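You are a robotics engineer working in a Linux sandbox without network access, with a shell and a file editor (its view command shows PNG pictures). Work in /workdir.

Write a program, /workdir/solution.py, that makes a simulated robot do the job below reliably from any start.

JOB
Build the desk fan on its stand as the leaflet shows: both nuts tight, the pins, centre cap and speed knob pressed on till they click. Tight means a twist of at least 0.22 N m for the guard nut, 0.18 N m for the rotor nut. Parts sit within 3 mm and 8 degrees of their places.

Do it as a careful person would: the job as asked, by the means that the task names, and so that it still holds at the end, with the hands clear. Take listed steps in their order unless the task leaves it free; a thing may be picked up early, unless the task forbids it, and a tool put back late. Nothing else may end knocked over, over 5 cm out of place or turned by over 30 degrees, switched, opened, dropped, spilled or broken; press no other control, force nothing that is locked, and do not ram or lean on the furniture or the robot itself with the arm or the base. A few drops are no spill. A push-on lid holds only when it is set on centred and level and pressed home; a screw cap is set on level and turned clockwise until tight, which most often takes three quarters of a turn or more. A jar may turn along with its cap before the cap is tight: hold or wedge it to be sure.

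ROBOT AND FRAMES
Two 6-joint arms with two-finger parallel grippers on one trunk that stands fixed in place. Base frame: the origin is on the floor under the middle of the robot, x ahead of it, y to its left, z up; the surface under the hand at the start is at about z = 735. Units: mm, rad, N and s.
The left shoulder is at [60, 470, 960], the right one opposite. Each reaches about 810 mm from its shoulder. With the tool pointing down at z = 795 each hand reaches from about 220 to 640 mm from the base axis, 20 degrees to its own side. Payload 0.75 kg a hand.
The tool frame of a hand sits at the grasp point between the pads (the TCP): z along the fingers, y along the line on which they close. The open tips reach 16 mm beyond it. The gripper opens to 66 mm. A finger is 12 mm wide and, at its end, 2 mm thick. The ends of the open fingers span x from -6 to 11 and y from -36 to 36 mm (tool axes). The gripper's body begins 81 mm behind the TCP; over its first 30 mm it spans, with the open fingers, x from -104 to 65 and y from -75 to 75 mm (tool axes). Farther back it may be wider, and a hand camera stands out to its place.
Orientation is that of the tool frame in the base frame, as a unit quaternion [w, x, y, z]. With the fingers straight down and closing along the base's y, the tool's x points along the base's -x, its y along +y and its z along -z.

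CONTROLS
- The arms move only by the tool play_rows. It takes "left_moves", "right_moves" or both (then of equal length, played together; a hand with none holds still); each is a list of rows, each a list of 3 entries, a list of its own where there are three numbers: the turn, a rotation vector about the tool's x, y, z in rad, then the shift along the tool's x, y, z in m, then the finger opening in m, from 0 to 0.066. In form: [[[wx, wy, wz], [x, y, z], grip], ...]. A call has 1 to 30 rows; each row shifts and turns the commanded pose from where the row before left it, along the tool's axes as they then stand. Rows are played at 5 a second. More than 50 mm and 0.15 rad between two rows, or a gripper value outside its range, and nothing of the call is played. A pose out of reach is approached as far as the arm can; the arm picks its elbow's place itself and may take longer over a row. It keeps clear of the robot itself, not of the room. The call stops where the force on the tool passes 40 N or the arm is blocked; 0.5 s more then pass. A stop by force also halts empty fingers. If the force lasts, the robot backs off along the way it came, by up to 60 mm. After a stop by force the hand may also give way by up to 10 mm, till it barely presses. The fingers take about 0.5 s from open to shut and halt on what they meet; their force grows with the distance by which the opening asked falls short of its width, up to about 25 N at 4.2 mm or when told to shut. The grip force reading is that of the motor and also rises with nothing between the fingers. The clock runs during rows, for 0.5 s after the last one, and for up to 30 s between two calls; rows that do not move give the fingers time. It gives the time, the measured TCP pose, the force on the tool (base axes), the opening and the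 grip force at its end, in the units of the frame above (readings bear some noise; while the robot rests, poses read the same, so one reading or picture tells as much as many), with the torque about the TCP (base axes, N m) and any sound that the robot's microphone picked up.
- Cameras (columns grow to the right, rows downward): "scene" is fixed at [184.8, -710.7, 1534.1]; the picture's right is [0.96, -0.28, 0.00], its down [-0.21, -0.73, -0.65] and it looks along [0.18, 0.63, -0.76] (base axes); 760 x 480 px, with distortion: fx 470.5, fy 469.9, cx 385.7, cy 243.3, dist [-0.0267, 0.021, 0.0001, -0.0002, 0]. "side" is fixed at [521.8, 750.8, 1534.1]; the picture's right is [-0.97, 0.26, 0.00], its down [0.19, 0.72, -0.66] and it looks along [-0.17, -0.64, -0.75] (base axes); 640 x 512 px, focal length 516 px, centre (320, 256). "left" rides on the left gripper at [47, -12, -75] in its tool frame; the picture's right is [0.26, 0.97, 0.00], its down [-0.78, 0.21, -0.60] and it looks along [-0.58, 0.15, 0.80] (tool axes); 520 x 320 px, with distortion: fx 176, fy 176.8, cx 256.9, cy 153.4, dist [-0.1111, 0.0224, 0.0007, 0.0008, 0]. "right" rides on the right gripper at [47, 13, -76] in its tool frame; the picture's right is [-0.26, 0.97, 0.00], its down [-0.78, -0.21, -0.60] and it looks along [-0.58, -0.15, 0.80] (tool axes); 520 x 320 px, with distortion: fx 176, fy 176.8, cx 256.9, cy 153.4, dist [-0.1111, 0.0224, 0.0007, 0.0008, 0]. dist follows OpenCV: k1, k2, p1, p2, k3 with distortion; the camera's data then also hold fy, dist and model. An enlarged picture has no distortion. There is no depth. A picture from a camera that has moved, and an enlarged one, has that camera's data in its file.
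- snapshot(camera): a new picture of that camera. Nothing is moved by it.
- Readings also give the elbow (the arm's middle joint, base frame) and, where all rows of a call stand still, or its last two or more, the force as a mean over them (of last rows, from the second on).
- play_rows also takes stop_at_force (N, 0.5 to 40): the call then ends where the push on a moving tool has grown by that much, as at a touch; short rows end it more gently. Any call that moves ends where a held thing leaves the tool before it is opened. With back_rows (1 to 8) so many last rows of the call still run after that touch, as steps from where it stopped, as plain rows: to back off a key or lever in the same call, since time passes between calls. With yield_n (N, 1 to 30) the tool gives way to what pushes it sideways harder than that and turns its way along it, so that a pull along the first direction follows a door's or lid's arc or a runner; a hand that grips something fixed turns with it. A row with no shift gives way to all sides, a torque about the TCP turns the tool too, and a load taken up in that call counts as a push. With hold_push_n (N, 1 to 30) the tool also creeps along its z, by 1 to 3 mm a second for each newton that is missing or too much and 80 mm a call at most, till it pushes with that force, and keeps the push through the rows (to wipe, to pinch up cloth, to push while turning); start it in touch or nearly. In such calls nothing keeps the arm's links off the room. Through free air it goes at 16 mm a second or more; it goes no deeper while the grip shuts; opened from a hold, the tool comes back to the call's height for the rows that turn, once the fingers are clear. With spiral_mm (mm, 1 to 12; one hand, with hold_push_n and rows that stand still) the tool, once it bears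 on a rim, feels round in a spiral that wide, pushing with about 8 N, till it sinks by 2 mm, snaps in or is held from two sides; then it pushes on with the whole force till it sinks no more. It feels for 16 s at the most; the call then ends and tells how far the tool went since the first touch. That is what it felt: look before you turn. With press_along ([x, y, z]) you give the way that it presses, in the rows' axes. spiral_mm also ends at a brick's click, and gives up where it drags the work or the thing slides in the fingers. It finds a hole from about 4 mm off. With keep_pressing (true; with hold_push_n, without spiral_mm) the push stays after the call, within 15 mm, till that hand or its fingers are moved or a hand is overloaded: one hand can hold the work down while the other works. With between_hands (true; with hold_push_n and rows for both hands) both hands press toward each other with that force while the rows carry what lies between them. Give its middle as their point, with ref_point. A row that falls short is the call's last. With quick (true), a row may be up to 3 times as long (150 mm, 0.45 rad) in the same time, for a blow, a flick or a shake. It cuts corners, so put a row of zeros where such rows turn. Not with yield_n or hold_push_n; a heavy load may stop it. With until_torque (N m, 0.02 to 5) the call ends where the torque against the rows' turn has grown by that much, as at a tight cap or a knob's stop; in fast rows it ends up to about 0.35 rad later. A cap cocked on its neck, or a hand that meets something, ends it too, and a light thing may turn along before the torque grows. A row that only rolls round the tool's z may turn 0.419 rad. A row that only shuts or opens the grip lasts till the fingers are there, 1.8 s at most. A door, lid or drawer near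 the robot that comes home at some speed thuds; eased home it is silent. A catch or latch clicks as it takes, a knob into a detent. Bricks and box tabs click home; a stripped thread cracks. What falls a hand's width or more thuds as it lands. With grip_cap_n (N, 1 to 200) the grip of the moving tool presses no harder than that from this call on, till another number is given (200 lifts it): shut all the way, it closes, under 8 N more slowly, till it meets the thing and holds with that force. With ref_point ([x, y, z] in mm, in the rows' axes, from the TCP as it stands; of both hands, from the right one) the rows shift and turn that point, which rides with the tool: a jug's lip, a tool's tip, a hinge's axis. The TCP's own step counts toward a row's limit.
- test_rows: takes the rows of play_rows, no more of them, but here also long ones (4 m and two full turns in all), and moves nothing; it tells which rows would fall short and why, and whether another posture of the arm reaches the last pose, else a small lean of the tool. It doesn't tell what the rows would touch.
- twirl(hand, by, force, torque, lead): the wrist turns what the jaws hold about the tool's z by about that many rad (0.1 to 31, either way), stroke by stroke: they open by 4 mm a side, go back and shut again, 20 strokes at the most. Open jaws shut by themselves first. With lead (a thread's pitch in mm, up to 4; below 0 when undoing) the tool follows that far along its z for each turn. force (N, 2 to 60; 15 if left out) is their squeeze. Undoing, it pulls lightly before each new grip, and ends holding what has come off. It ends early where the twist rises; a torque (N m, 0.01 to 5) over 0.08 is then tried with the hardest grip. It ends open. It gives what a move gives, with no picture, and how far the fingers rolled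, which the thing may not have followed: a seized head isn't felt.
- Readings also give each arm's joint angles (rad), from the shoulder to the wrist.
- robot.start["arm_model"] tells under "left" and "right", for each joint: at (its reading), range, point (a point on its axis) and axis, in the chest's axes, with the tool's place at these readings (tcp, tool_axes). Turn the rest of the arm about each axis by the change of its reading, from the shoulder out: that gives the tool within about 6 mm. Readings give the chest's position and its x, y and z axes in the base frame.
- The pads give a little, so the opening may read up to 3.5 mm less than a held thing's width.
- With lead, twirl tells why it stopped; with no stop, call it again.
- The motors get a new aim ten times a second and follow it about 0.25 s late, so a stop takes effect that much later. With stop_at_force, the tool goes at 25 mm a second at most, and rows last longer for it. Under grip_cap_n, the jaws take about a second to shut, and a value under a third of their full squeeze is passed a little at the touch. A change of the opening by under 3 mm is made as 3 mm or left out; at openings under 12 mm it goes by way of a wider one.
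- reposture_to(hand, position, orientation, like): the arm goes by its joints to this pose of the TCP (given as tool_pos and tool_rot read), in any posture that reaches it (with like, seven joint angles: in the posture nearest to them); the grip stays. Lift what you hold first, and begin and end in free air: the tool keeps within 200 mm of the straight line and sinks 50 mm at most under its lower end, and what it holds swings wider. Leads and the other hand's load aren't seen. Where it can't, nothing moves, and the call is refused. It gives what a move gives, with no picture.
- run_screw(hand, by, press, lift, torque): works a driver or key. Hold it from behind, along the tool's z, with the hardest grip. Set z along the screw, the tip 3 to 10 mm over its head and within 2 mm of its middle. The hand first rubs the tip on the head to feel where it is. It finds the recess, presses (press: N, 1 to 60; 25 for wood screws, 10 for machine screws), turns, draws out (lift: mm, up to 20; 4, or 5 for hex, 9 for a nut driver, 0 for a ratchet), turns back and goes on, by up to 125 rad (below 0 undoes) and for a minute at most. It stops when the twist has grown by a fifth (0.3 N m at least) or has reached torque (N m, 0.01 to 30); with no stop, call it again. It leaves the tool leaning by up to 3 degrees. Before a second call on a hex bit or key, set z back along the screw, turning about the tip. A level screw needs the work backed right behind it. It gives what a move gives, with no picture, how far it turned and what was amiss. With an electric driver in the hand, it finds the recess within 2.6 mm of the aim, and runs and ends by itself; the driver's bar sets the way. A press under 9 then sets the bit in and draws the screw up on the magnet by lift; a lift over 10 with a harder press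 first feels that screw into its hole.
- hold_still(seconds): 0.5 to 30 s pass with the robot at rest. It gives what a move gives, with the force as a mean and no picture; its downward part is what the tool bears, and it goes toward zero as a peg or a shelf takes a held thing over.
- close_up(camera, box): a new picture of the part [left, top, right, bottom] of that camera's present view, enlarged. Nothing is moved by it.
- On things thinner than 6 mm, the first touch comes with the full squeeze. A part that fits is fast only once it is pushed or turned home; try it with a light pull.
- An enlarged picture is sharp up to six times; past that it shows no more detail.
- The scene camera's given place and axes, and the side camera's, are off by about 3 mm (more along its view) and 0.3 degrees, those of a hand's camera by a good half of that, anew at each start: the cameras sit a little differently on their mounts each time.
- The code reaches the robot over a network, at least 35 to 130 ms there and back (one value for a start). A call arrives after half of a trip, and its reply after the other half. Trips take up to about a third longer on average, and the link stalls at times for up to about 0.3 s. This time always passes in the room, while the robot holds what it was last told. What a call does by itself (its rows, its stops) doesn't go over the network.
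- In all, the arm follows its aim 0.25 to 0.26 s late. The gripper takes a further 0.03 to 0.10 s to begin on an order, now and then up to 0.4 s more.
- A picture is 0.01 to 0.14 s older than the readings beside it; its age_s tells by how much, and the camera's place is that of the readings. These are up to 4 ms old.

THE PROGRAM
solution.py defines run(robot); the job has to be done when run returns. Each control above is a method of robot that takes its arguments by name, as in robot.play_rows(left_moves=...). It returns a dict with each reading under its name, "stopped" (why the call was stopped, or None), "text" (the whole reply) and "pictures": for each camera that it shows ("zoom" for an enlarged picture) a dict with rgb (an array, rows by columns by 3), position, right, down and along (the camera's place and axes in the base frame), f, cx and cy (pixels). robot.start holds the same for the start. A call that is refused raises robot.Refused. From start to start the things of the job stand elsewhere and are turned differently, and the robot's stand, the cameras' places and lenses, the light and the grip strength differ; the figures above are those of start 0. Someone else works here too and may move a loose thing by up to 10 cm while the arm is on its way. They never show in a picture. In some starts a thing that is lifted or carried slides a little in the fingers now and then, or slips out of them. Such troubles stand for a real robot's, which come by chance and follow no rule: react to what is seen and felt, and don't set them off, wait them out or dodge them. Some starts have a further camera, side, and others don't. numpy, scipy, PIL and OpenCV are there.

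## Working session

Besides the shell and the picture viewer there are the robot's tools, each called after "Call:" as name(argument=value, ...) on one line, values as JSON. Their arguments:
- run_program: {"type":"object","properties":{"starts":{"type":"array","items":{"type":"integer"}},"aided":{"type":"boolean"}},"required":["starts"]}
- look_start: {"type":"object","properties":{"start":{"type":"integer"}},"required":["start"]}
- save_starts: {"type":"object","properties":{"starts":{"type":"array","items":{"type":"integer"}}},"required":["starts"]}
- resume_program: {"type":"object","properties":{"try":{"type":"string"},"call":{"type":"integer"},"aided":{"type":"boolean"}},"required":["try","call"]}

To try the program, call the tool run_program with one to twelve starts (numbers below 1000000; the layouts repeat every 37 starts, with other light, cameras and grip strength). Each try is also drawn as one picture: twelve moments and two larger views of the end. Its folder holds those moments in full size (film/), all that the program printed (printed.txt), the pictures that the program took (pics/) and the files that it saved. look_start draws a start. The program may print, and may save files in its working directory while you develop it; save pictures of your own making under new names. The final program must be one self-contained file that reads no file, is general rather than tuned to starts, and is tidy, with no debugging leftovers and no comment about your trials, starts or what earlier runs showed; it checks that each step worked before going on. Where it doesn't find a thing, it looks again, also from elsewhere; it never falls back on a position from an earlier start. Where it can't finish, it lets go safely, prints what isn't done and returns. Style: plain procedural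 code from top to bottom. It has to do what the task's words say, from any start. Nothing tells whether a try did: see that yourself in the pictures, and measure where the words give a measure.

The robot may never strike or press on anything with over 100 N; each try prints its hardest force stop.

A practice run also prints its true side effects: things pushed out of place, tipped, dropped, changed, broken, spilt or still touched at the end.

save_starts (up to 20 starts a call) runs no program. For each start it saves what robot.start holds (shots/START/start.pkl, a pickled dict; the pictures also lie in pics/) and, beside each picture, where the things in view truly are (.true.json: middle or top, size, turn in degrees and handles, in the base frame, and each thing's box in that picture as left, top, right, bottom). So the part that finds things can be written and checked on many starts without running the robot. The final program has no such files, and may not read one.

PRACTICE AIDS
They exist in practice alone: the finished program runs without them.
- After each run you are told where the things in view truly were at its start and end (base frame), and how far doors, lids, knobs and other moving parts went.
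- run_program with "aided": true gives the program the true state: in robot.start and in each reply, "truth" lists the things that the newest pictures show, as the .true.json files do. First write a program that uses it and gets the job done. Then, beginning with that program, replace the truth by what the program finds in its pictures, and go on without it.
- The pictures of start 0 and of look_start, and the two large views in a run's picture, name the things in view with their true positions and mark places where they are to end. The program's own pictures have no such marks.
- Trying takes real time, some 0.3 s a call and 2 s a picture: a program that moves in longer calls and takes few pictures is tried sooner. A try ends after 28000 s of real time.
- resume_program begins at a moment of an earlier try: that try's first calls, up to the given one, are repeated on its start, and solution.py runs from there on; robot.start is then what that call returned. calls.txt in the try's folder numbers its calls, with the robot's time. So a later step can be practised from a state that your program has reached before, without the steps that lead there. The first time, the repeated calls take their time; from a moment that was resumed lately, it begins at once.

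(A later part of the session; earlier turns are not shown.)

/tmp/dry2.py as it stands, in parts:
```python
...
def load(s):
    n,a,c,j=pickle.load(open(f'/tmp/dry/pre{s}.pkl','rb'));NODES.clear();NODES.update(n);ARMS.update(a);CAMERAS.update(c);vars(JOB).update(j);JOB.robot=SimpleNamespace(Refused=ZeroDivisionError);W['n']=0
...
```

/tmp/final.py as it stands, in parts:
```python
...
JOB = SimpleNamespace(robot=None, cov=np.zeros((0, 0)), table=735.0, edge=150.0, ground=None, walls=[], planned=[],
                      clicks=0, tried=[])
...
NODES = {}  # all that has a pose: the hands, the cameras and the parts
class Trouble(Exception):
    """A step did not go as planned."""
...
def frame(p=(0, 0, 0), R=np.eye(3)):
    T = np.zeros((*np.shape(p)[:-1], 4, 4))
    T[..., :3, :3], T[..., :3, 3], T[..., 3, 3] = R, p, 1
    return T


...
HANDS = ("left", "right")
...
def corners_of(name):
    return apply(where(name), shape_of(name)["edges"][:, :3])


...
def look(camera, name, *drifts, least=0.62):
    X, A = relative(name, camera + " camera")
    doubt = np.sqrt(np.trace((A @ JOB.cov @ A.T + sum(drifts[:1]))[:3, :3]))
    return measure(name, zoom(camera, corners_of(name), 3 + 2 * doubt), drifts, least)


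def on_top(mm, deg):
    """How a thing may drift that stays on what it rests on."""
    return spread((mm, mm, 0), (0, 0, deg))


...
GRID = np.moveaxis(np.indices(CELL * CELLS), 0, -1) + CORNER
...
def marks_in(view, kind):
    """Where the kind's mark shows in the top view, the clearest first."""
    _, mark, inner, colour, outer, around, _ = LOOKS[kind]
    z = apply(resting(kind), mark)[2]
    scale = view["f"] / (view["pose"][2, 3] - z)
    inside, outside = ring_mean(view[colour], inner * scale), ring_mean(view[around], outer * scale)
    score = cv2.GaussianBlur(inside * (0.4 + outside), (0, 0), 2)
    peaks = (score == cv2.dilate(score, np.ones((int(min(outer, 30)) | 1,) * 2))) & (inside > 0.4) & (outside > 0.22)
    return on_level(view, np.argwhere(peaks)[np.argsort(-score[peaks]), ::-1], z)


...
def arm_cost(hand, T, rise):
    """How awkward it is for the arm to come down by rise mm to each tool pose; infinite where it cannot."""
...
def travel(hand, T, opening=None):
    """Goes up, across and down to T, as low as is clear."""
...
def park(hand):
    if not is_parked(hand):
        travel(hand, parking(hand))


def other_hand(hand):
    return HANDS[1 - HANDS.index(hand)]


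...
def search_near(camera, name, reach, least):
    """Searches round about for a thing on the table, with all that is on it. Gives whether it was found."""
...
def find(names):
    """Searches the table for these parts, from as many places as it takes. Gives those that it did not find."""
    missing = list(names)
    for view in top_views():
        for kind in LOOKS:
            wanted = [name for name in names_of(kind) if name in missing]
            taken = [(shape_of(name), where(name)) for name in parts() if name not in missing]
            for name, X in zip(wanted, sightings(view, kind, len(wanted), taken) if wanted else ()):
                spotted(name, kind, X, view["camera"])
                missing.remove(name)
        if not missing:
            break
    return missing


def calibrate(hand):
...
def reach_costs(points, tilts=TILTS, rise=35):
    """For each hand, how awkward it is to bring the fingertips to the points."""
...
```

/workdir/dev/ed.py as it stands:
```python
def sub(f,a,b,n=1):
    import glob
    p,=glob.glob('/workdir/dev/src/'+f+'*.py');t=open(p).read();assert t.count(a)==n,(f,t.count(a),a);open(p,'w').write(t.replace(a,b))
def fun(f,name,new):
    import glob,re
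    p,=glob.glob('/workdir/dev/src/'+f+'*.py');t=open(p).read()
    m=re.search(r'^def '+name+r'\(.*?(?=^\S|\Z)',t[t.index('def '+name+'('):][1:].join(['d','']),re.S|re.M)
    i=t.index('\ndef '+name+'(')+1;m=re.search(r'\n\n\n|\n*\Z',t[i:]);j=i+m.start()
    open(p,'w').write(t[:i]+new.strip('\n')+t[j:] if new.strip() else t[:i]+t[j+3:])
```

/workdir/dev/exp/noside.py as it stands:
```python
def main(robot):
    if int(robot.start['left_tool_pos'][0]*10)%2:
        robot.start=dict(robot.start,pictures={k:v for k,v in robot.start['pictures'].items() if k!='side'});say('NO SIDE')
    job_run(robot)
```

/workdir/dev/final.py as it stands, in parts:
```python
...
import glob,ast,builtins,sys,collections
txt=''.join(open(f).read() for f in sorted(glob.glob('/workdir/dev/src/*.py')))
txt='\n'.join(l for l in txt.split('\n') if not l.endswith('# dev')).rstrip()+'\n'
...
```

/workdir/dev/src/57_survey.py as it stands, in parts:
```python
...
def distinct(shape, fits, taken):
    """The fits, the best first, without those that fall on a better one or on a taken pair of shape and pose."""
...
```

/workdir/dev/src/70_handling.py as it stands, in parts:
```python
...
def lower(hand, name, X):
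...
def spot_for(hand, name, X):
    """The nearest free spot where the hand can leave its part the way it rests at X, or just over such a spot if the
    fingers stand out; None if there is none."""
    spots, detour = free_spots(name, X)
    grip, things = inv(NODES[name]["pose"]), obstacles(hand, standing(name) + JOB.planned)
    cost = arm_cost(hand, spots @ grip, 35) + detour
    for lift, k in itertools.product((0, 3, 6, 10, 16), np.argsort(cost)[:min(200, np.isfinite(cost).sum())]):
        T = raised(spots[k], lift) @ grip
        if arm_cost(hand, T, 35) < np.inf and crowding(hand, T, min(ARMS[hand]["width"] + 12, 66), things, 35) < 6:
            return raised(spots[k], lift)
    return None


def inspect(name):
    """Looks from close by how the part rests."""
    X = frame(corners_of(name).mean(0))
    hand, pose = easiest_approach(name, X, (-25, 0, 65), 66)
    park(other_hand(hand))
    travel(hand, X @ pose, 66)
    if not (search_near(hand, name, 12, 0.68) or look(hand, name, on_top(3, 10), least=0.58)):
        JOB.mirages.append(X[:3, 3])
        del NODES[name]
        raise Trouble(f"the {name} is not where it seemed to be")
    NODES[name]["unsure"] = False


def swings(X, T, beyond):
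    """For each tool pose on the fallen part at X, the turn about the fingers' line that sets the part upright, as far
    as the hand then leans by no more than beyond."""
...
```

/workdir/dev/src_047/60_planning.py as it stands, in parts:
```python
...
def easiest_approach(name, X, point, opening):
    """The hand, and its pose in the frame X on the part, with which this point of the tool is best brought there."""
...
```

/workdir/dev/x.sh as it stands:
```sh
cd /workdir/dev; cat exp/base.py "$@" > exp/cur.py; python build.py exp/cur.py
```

Call:
run_program(starts=[12,8,2,6], aided=true)

```text
start 12: the program ran to its end; ended at 407 s after 368 calls; force stops 0; side effects: none; picture: runs/048_start12/film.png
truly, at the start (base frame, mm): fan stand middle [526.0, -4.0, 818.0], turned 73.0 degrees; rear guard middle [510.0, 221.0, 757.0], turned -80.0 degrees; brass spacer middle [336.0, 166.0, 740.0], turned -140.0 degrees; rotor hub middle [319.0, 459.0, 744.0], turned -73.0 degrees; fan blade middle [565.0, -391.0, 748.0], turned -7.0 degrees; fan blade middle [290.0, -304.0, 748.0], turned 7.0 degrees; fan blade middle [287.0, 6.0, 748.0], turned 154.0 degrees; fan blade middle [301.0, -77.0, 748.0], turned -166.0 degrees; hub cover middle [253.0, 317.0, 742.0], turned -73.0 degrees; front guard middle [523.0, -216.0, 768.0], turned -87.0 degrees; guard nut middle [327.0, 109.0, 741.0], turned -86.0 degrees; rotor nut middle [235.0, 136.0, 745.0], turned -85.0 degrees; guard pin middle [377.0, -297.0, 742.0], turned -139.0 degrees; guard pin middle [429.0, -414.0, 742.0], turned -45.0 degrees; guard pin middle [367.0, -133.0, 742.0], turned 153.0 degrees; guard pin middle [223.0, -370.0, 742.0], turned 37.0 degrees
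truly, at the end (base frame, mm): fan stand middle [526.0, -4.0, 818.0], turned 73.0 degrees; rear guard middle [510.0, 221.0, 757.0], turned -80.0 degrees; brass spacer middle [321.0, -13.0, 740.0], turned 140.0 degrees; rotor hub middle [319.0, 459.0, 744.0], turned -73.0 degrees; fan blade middle [565.0, -391.0, 748.0], turned -7.0 degrees; fan blade middle [289.0, -270.0, 748.0], turned -59.0 degrees; fan blade middle [262.0, -119.0, 748.0], turned -174.0 degrees; fan blade middle [301.0, -77.0, 748.0], turned -166.0 degrees; hub cover middle [253.0, 317.0, 742.0], turned -73.0 degrees; front guard middle [523.0, -216.0, 768.0], turned -87.0 degrees; guard nut middle [329.0, 108.0, 741.0], turned -87.0 degrees; rotor nut middle [273.0, 54.0, 745.0], turned 115.0 degrees; guard pin middle [740.0, -297.0, 742.0], turned 150.0 degrees; guard pin middle [429.0, -414.0, 742.0], turned -45.0 degrees; guard pin middle [367.0, -133.0, 742.0], turned 153.0 degrees; guard pin middle [223.0, -370.0, 742.0], turned 37.0 degrees

start 8: the program ran to its end; ended at 461 s after 602 calls; force stops 0; side effects: none; picture: runs/048_start8/film.png
truly, at the start (base frame, mm): fan stand middle [601.0, 117.0, 818.0], turned 82.0 degrees; rear guard middle [611.0, 362.0, 757.0], turned -179.0 degrees; brass spacer middle [491.0, 425.0, 740.0], turned -102.0 degrees; rotor hub middle [418.0, 283.0, 744.0], turned -119.0 degrees; fan blade middle [319.0, -33.0, 748.0], turned 82.0 degrees; fan blade middle [609.0, -68.0, 748.0], turned 32.0 degrees; fan blade middle [392.0, -243.0, 748.0], turned -126.0 degrees; fan blade middle [408.0, -90.0, 748.0], turned -160.0 degrees; hub cover middle [364.0, 469.0, 742.0], turned -10.0 degrees; front guard middle [631.0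, -227.0, 768.0], turned -87.0 degrees; guard nut middle [434.0, 176.0, 741.0], turned -67.0 degrees; rotor nut middle [338.0, 148.0, 745.0], turned 122.0 degrees; guard pin middle [478.0, -443.0, 742.0], turned -161.0 degrees; guard pin middle [489.0, -246.0, 742.0], turned 147.0 degrees; guard pin middle [323.0, -112.0, 742.0], turned 91.0 degrees; guard pin middle [394.0, -330.0, 742.0], turned 59.0 degrees
truly, at the end (base frame, mm): fan stand middle [601.0, 117.0, 818.0], turned 82.0 degrees; rear guard middle [611.0, 362.0, 757.0], turned -179.0 degrees; brass spacer middle [450.0, 439.0, 740.0], turned 67.0 degrees; rotor hub middle [418.0, 283.0, 744.0], turned -119.0 degrees; fan blade middle [319.0, -33.0, 748.0], turned 82.0 degrees; fan blade middle [554.0, 0.0, 748.0], turned 37.0 degrees; fan blade middle [446.0, -246.0, 748.0], turned 65.0 degrees; fan blade middle [408.0, -90.0, 748.0], turned -160.0 degrees; hub cover middle [364.0, 469.0, 742.0], turned -10.0 degrees; front guard middle [631.0, -227.0, 768.0], turned -87.0 degrees; guard nut middle [434.0, 176.0, 741.0], turned -67.0 degrees; rotor nut middle [151.0, 106.0, 56.0], turned 135.0 degrees; guard pin middle [478.0, -443.0, 742.0], turned -161.0 degrees; guard pin middle [466.0, -139.0, 742.0], turned 6.0 degrees; guard pin middle [323.0, -112.0, 742.0], turned 91.0 degrees; guard pin middle [394.0, -330.0, 742.0], turned 59.0 degrees

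start 2: the program ran to its end; ended at 424 s after 361 calls; force stops 0; side effects: none; picture: runs/048_start2/film.png
truly, at the start (base frame, mm): fan stand middle [624.0, 99.0, 818.0], turned -88.0 degrees; rear guard middle [638.0, 331.0, 757.0], turned -91.0 degrees; brass spacer middle [378.0, 455.0, 740.0], turned 153.0 degrees; rotor hub middle [400.0, 558.0, 744.0], turned -123.0 degrees; fan blade middle [483.0, -55.0, 748.0], turned -69.0 degrees; fan blade middle [414.0, 107.0, 748.0], turned -34.0 degrees; fan blade middle [393.0, -151.0, 748.0], turned 148.0 degrees; fan blade middle [484.0, -177.0, 748.0], turned -105.0 degrees; hub cover middle [434.0, 215.0, 742.0], turned 47.0 degrees; front guard middle [683.0, -150.0, 768.0], turned -10.0 degrees; guard nut middle [465.0, 342.0, 741.0], turned -19.0 degrees; rotor nut middle [476.0, 441.0, 745.0], turned -23.0 degrees; guard pin middle [558.0, -351.0, 742.0], turned 150.0 degrees; guard pin middle [391.0, -2.0, 742.0], turned 45.0 degrees; guard pin middle [550.0, -9.0, 742.0], turned 61.0 degrees; guard pin middle [609.0, -287.0, 742.0], turned 164.0 degrees
truly, at the end (base frame, mm): fan stand middle [624.0, 99.0, 818.0], turned -88.0 degrees; rear guard middle [638.0, 331.0, 757.0], turned -91.0 degrees; brass spacer middle [524.0, 566.0, 740.0], turned 82.0 degrees; rotor hub middle [400.0, 558.0, 744.0], turned -123.0 degrees; fan blade middle [482.0, -58.0, 748.0], turned 30.0 degrees; fan blade middle [414.0, 107.0, 748.0], turned -34.0 degrees; fan blade middle [424.0, -191.0, 748.0], turned 140.0 degrees; fan blade middle [484.0, -177.0, 748.0], turned -105.0 degrees; hub cover middle [434.0, 215.0, 742.0], turned 47.0 degrees; front guard middle [683.0, -150.0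, 768.0], turned -10.0 degrees; guard nut middle [465.0, 342.0, 741.0], turned -19.0 degrees; rotor nut middle [397.0, 288.0, 745.0], turned 176.0 degrees; guard pin middle [396.0, -267.0, 742.0], turned -64.0 degrees; guard pin middle [391.0, -2.0, 742.0], turned 45.0 degrees; guard pin middle [550.0, -9.0, 742.0], turned 61.0 degrees; guard pin middle [609.0, -287.0, 742.0], turned 164.0 degrees

start 6: the program ran to its end; ended at 1444 s after 1364 calls; force stops 0; side effects: none; picture: runs/048_start6/film.png
truly, at the start (base frame, mm): fan stand middle [509.0, 18.0, 818.0], turned -176.0 degrees; rear guard middle [539.0, 385.0, 757.0], turned -54.0 degrees; brass spacer middle [291.0, 405.0, 740.0], turned 42.0 degrees; rotor hub middle [355.0, 95.0, 744.0], turned -124.0 degrees; fan blade middle [366.0, -1.0, 748.0], turned -42.0 degrees; fan blade middle [291.0, 5.0, 748.0], turned -89.0 degrees; fan blade middle [374.0, -103.0, 748.0], turned 67.0 degrees; fan blade middle [388.0, -231.0, 748.0], turned -91.0 degrees; hub cover middle [356.0, 261.0, 742.0], turned -48.0 degrees; front guard middle [538.0, -195.0, 768.0], turned -87.0 degrees; guard nut middle [264.0, 164.0, 741.0], turned 76.0 degrees; rotor nut middle [292.0, 493.0, 745.0], turned -65.0 degrees; guard pin middle [485.0, -333.0, 742.0], turned -141.0 degrees; guard pin middle [277.0, -265.0, 742.0], turned 145.0 degrees; guard pin middle [391.0, -396.0, 742.0], turned 47.0 degrees; guard pin middle [601.0, -326.0, 742.0], turned -176.0 degrees
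truly, at the end (base frame, mm): fan stand middle [509.0, 18.0, 818.0], turned -176.0 degrees; rear guard middle [539.0, 385.0, 757.0], turned -54.0 degrees; brass spacer middle [384.0, 513.0, 740.0], turned 43.0 degrees; rotor hub middle [355.0, 95.0, 744.0], turned -124.0 degrees; fan blade middle [366.0, -1.0, 748.0], turned -42.0 degrees; fan blade middle [482.0, 188.0, 748.0], turned -71.0 degrees; fan blade middle [374.0, -103.0, 748.0], turned 67.0 degrees; fan blade middle [376.0, -241.0, 748.0], turned 124.0 degrees; hub cover middle [356.0, 261.0, 742.0], turned -48.0 degrees; front guard middle [538.0, -195.0, 768.0], turned -87.0 degrees; guard nut middle [264.0, 164.0, 741.0], turned 76.0 degrees; rotor nut middle [702.0, 562.0, 749.0], turned -121.0 degrees; guard pin middle [485.0, -333.0, 742.0], turned -141.0 degrees; guard pin middle [277.0, -265.0, 742.0], turned 145.0 degrees; guard pin middle [689.0, -327.0, 742.0], turned 133.0 degrees; guard pin middle [601.0, -326.0, 742.0], turned -176.0 degrees
```

```bash
cd /workdir; for s in 12 8 2 6; do echo "=== $s"; grep -E "DROP|TURN|UPRIGHT|TROUBLE|FAILED|LOW |lowered|bear" runs/048_start$s/log.txt | grep -v "JOB.tried" | cut -c1-110 | head -42; done
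```

```text
=== 12
  65.4 c88 DROP blade 1 85 [ 325.38 -204.71  825.81]
  83.1 c108 UPRIGHT blade 1 [ 293.74 -119.1   735.01] [-0. -0.  1.]
 113.3 c128 DROP knob 85 [550.48 409.61 818.14]
 130.8 c147 TURN knob left [ 0.  0. -1.] 77.0
 150.2 c159 lowered [ 0.36 -1.82  0.43]
 156.2 c165 TURN knob left [ 1. -0.  0.] 52.999999999999865
 169.8 c176 lowered [-0.31 -0.08 -0.81]
 177.2 c183 UPRIGHT knob [501.18 459.84 735.  ] [ 0. -0.  1.]
 204.1 c201 DROP spacer 85 [350.1    9.52 824.27]
 219.7 c221 TURN spacer right [1. 0. 0.] 57.99999999999983
 245.0 c238 lowered [1.09 0.72 1.06]
 245.9 c239 bear 2 [-0.5 -2.   4.8] [0.11 0.08 0.  ]
 247.1 c240 bear 4 [ 2.6 11.2 11.5] [ 0.1  0.1 -0. ]
 255.6 c247 UPRIGHT spacer [323.68 -10.97 735.01] [ 0. -0.  1.]
 282.7 c265 DROP blade 2 85 [ 324.76 -229.44  821.47]
 299.6 c285 UPRIGHT blade 2 [ 281.14 -241.58  735.  ] [0. 0. 1.]
 331.1 c303 DROP rotor nut -70 [299.66 210.54 827.23]
 347.6 c323 UPRIGHT rotor nut [275.44  54.   735.  ] [-0.  0.  1.]
 374.5 c341 DROP pin 1 85 [ 725.13 -314.26  827.11]
 395.7 c361 UPRIGHT pin 1 [ 742.86 -292.68  741.45] [ 1. -0. -0.]
=== 8
  56.2 c68 FAILED d=way['hand'];take(name,way)
  92.6 c86 DROP knob -70 [399.3   59.76 821.7 ]
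 103.6 c103 TROUBLE no way to get at the knob
 112.3 c135 TROUBLE no way to get at the knob
 127.2 c158 TROUBLE no way to get at the knob
 137.7 c181 TROUBLE no way to get at the knob
 148.1 c204 TROUBLE no way to get at the knob
 159.0 c227 TROUBLE no way to get at the knob
 169.8 c250 TROUBLE no way to get at the knob
 180.3 c273 TROUBLE no way to get at the knob
 180.3 c273 FAILED Traceback (most recent call last):
 210.0 c288 DROP spacer -70 [449.18 435.09 830.46]
 229.4 c308 UPRIGHT spacer [445.53 438.5  735.  ] [ 0. -0.  1.]
 257.7 c326 DROP blade 2 85 [ 390.7  -236.49  831.55]
 276.9 c346 UPRIGHT blade 2 [ 423.77 -271.6   735.  ] [-0.  0.  1.]
 311.0 c368 DROP rotor nut -70 [399.24  59.87 825.47]
 322.6 c385 TROUBLE no way to get at the rotor nut
 331.2 c419 TROUBLE no way to get at the rotor nut
 346.1 c442 TROUBLE no way to get at the rotor nut
 356.8 c465 TROUBLE no way to get at the rotor nut
 367.5 c488 TROUBLE no way to get at the rotor nut
 378.1 c511 TROUBLE no way to get at the rotor nut
 389.2 c534 TROUBLE no way to get at the rotor nut
 399.8 c557 TROUBLE no way to get at the rotor nut
 399.8 c557 FAILED Traceback (most recent call last):
 433.3 c575 DROP pin 1 85 [424.3    9.5  834.54]
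 450.6 c595 UPRIGHT pin 1 [ 459.81 -139.11  741.44] [ 1.   -0.   -0.01]
=== 2
  67.8 c80 DROP blade 1 -70 [453.11 -73.45 816.85]
  85.1 c100 TURN blade 1 right [-0.26  0.34 -0.91] 57.99999999999983
 104.1 c111 lowered [ 0.33 -1.24 -3.34]
 111.0 c117 UPRIGHT blade 1 [450.93 -71.77 735.  ] [-0.  0.  1.]
 146.7 c137 DROP knob -70 [574.35 509.75 832.9 ]
 167.4 c157 TURN knob left [ 0.  0. -1.] 77.0000000000002
 184.3 c168 lowered [-1.05 -0.74  1.08]
 185.2 c169 bear 2 [-5.4 -0.4  4.1] [0. 0. 0.]
 186.5 c170 bear 4 [-9.6 -0.4  9.7] [0.01 0.08 0.  ]
 193.1 c176 TURN knob left [ 1. -0.  0.] 53.000000000000014
 205.8 c187 lowered [0.91 0.8  0.  ]
 212.1 c193 UPRIGHT knob [473.79 511.49 735.  ] [-0.  0.  1.]
 244.6 c212 DROP spacer 85 [575.67 509.88 820.66]
 263.6 c231 TURN spacer left [1. 0. 0.] 58.00000000000003
 281.2 c242 lowered [ 1.96  0.8  -0.38]
 287.7 c249 UPRIGHT spacer [527.41 559.67 735.  ] [0. 0. 1.]
 302.0 c259 FAILED d=way['hand'];take(name,way)
 333.4 c277 DROP rotor nut -70 [425.33 434.43 825.98]
 348.0 c296 TURN rotor nut left [ 1. -0.  0.] 58.00000000000004
 365.4 c309 lowered [-1.35  0.33  0.15]
 371.1 c316 UPRIGHT rotor nut [397.43 283.71 735.  ] [-0. -0.  1.]
 399.5 c335 DROP pin 1 85 [ 401.17 -214.11  831.5 ]
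 415.4 c354 UPRIGHT pin 1 [ 393.35 -269.21  741.45] [ 1.  0. -0.]
=== 6
  68.7 c80 DROP blade 1 -70 [436.67 183.01 832.39]
  87.9 c100 UPRIGHT blade 1 [478.84 215.89 735.  ] [-0.  0.  1.]
 119.5 c119 DROP knob -70 [699.9  284.28 820.26]
 136.4 c138 TURN knob left [ 0. -0. -1.] 76.99999999999987
 156.2 c154 lowered [ 0.58  1.01 -0.03]
 163.6 c160 TURN knob left [ 1. -0.  0.] 37.999999999999986
 179.0 c172 lowered [-0.15 -1.78 -0.28]
 186.2 c178 UPRIGHT knob [563.88 211.16 735.  ] [-0.  0.  1.]
 216.4 c197 DROP spacer -70 [399.33 485.14 819.93]
 234.7 c217 TURN spacer left [ 1. -0. -0.] 29.999999999999932
 248.9 c228 lowered [ 0.86 -1.28 -0.56]
 254.7 c234 UPRIGHT spacer [386.74 513.2  735.  ] [ 0. -0.  1.]
 283.5 c254 DROP blade 2 -70 [ 361.29 -217.62  818.46]
 298.8 c273 TURN blade 2 right [-0.26  0.34 -0.91] 45.00000000000008
 318.0 c284 lowered [ 0.16 -1.47 -1.03]
 324.3 c290 TURN blade 2 right [-0.11 -0.69  0.71] 44.56932549788985
 348.2 c302 lowered [ 0.39 -0.52 -0.2 ]
 353.5 c309 UPRIGHT blade 2 [ 390.01 -267.21  735.  ] [0. 0. 1.]
 388.3 c329 DROP rotor nut -70 [674.31 509.86 826.03]
 410.4 c350 TURN rotor nut left [ 1.   -0.    0.06] 30.000000000000043
 422.8 c361 lowered [ 1.74 -0.14 -1.5 ]
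 428.1 c368 TURN rotor nut left [1.   0.04 0.06] 9.999999999999973
 441.7 c379 lowered [-0.17  0.37 -1.17]
 448.1 c386 TURN rotor nut left [1.   0.05 0.07] 9.99999999999999
 460.7 c397 lowered [ 1.41 -1.64  0.85]
 461.7 c398 bear 2 [-2.7 -0.1  2.7] [-0.65 -1.23 -1.4 ]
 468.0 c405 TURN rotor nut left [1.   0.07 0.07] 16.999999999999996
 481.5 c417 lowered [ 0.49 -0.76 -0.57]
 488.4 c424 TURN rotor nut left [0.99 0.09 0.07] 17.000000000000004
 501.0 c435 lowered [ 0.39 -0.04 -0.56]
 504.7 c439 TROUBLE the rotor nut does not come upright
 526.9 c467 TURN rotor nut left [0.99 0.11 0.08] 2.0000000000000346
 541.2 c478 lowered [ 0.45 -0.45 -0.76]
 547.1 c485 TURN rotor nut left [0.99 0.11 0.06] 10.000000000000043
 561.6 c499 lowered [-1.9  -3.02 -0.49]
 566.9 c506 TURN rotor nut left [0.99 0.13 0.06] 10.000000000000044
 578.5 c517 lowered [ 0.94 -1.08 -0.02]
 584.6 c524 TURN rotor nut left [0.99 0.12 0.06] 7.000000000000021
 602.3 c539 lowered [0.54 0.63 0.38]
 608.0 c546 TURN rotor nut left [0.99 0.11 0.07] 6.999999999999999
 625.2 c559 lowered [ 0.83 -0.4  -0.27]
 629.4 c563 TROUBLE the rotor nut does not come upright
```

```bash
cd /workdir; grep -E "seed (knob|rotor)|FOUND|photo" runs/048_start8/log.txt | sed -n 1,22p | cut -c1-120; python - <<'EOF'
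import gzip,pickle
n,a,c,j,*_=pickle.load(gzip.open('/workdir/runs/048_start8/ck_survey.pkl.gz'));print(j['edge'])
EOF
```

```text
  43.8 c55   seed rotor nut [335. 144. 753.] 1.0 29
  43.8 c55   seed knob [472. 370. 750.] 1.0 22
 103.6 c93   photo 31 scene knob fallen
 103.6 c103   seed knob [800. 652. 750.] 0.67 36
 103.6 c103   seed knob [ 287. -288.  750.] 0.39 20
 103.6 c103   seed knob [ 287. -268.  750.] 0.42 19
 103.6 c103   seed knob [ 287. -269.  750.] 0.41 19
 103.6 c103   seed knob [ 287. -266.  750.] 0.41 19
 103.6 c103   seed knob [ 287. -265.  750.] 0.41 19
 103.6 c103   seed knob [ 287. -264.  750.] 0.43 18
 103.6 c103 FOUND knob [789.19 660.9  748.1 ] [ 1. -0. -0.]
 112.3 c135 FOUND knob [788.35 661.37 748.1 ] [ 1. -0. -0.]
 127.2 c158 FOUND knob [788.31 661.33 748.1 ] [ 1. -0.  0.]
 137.7 c181 FOUND knob [788.3  661.35 748.1 ] [ 1. -0.  0.]
 148.1 c204 FOUND knob [788.29 661.36 748.1 ] [ 1. -0.  0.]
 159.0 c227 FOUND knob [788.29 661.35 748.1 ] [ 1. -0.  0.]
 169.8 c250 FOUND knob [788.29 661.33 748.1 ] [ 1. -0.  0.]
 180.3 c273 FOUND knob [788.28 661.33 748.1 ] [ 1. -0.  0.]
 222.6 c295   photo 167 scene spacer fallen
 222.6 c305 FOUND spacer [445.77 438.1  735.  ] [-0. -0.  1.]
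 239.6 c315   photo 170 scene spacer after
 269.1 c333   photo 174 scene blade 2 fallen
295
```

```bash
cd /workdir/dev; cat > /tmp/e1.py <<'EOF'
import sys;sys.path.insert(0,'/workdir/dev')
from ed import *
fun('70','inspect','''def inspect(name):
    """Looks from close by how the part rests. If it is not to be seen there, the next search leaves that place out."""
    X = frame(corners_of(name).mean(0))
    try:
        hand, pose = easiest_approach(name, X, (-25, 0, 65), 66)
        park(other_hand(hand))
        travel(hand, X @ pose, 66)
        if not (search_near(hand, name, 12, 0.68) or look(hand, name, on_top(3, 10), least=0.58)):
            raise Trouble(f"the {name} is not where it seemed to be")
    except Trouble:
        JOB.mirages.append(X[:3, 3])
        del NODES[name]
        raise
    NODES[name]["unsure"] = False
''')
sub('57','''        if not missing:
            break
    return missing
''','''        if not missing:
            return []
    JOB.mirages = []
    return missing
''')
sub('57','''    score = cv2.GaussianBlur(inside * (0.4 + outside), (0, 0), 2)
''','''    score = cv2.GaussianBlur(inside * (0.4 + outside), (0, 0), 2) + GRID @ (1e-5, 1.3e-5)  # one peak to a plateau
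''')
sub('70','''    cost = arm_cost(hand, spots @ grip, 35) + detour
''','''    upright_grip = reach_costs(spots[:, :3, 3], (0,))[HANDS.index(hand)]
    cost = arm_cost(hand, spots @ grip, 35) + np.minimum(upright_grip, 3) + detour
''')
EOF
python /tmp/e1.py; ./x.sh exp/noside.py; rm -rf src_049; cp -r src src_049
sed -n 1,40p final.py
```

```text
2511 lines
# builds the tidy solution.py: the sources without their '# dev' lines
import glob,ast,builtins,sys,collections
txt=''.join(open(f).read() for f in sorted(glob.glob('/workdir/dev/src/*.py')))
txt='\n'.join(l for l in txt.split('\n') if not l.endswith('# dev')).rstrip()+'\n'
tree=ast.parse(txt)
for k,l in enumerate(txt.split('\n')):
    if len(l)>120 or l!=l.rstrip(): print('long',k+1,l[:60])
top={n.name for n in tree.body if isinstance(n,(ast.FunctionDef,ast.ClassDef))}
for n in tree.body:
    if isinstance(n,ast.Assign): top|={x.id for t in n.targets for x in ast.walk(t) if isinstance(x,ast.Name)}
    if isinstance(n,(ast.Import,ast.ImportFrom)): top|={a.asname or a.name for a in n.names}
loads=collections.Counter(x.id for x in ast.walk(tree) if isinstance(x,ast.Name) and isinstance(x.ctx,ast.Load))
print('unused',[n for n in top if not loads[n]])
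for f in tree.body:
    if isinstance(f,ast.FunctionDef):
        st={x.id for x in ast.walk(f) if isinstance(x,ast.Name) and isinstance(x.ctx,ast.Store)}|{x.arg for x in ast.walk(f) if isinstance(x,ast.arg)}|{x.name for x in ast.walk(f) if isinstance(x,(ast.FunctionDef,ast.ExceptHandler)) and x is not f and x.name}
        ld={x.id for x in ast.walk(f) if isinstance(x,ast.Name) and isinstance(x.ctx,ast.Load)}
        if st-ld-{'_'}: print('unused in',f.name,st-ld-{'_'})
        if ld-st-top-set(dir(builtins)): print('UNDEFINED in',f.name,ld-st-top-set(dir(builtins)))
open(sys.argv[1] if len(sys.argv)>1 else '/workdir/solution.py','w').write(txt);print(len(txt.splitlines()),'lines')Traceback (most recent call last):
  File "/tmp/e1.py", line 18, in <module>
    sub('57','''        if not missing:
    ~~~^^^^^^^^^^^^^^^^^^^^^^^^^^^^^^^^
                break
                ^^^^^
    ...<4 lines>...
        return missing
        ^^^^^^^^^^^^^^
    ''')
    ^^^^
  File "/workdir/dev/ed.py", line 3, in sub
    p,=glob.glob('/workdir/dev/src/'+f+'*.py');t=open(p).read();assert t.count(a)==n,(f,t.count(a),a);open(p,'w').write(t.replace(a,b))
                                                                       ^^^^^^^^^^^^^
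AssertionError: ('57', 0, '        if not missing:\n            break\n    return missing\n')
```

```bash
cd /workdir/dev; python - <<'EOF'
t=open('/tmp/e1.py').read()
t=t.replace("sub('57','''        if not missing:","sub('65','''        if not missing:")
exec(t)
EOF
python final.py /tmp/final.py; ./x.sh exp/noside.py; rm -rf src_049; cp -r src src_049
```

```text
unused ['run']
2407 lines
2513 lines
```

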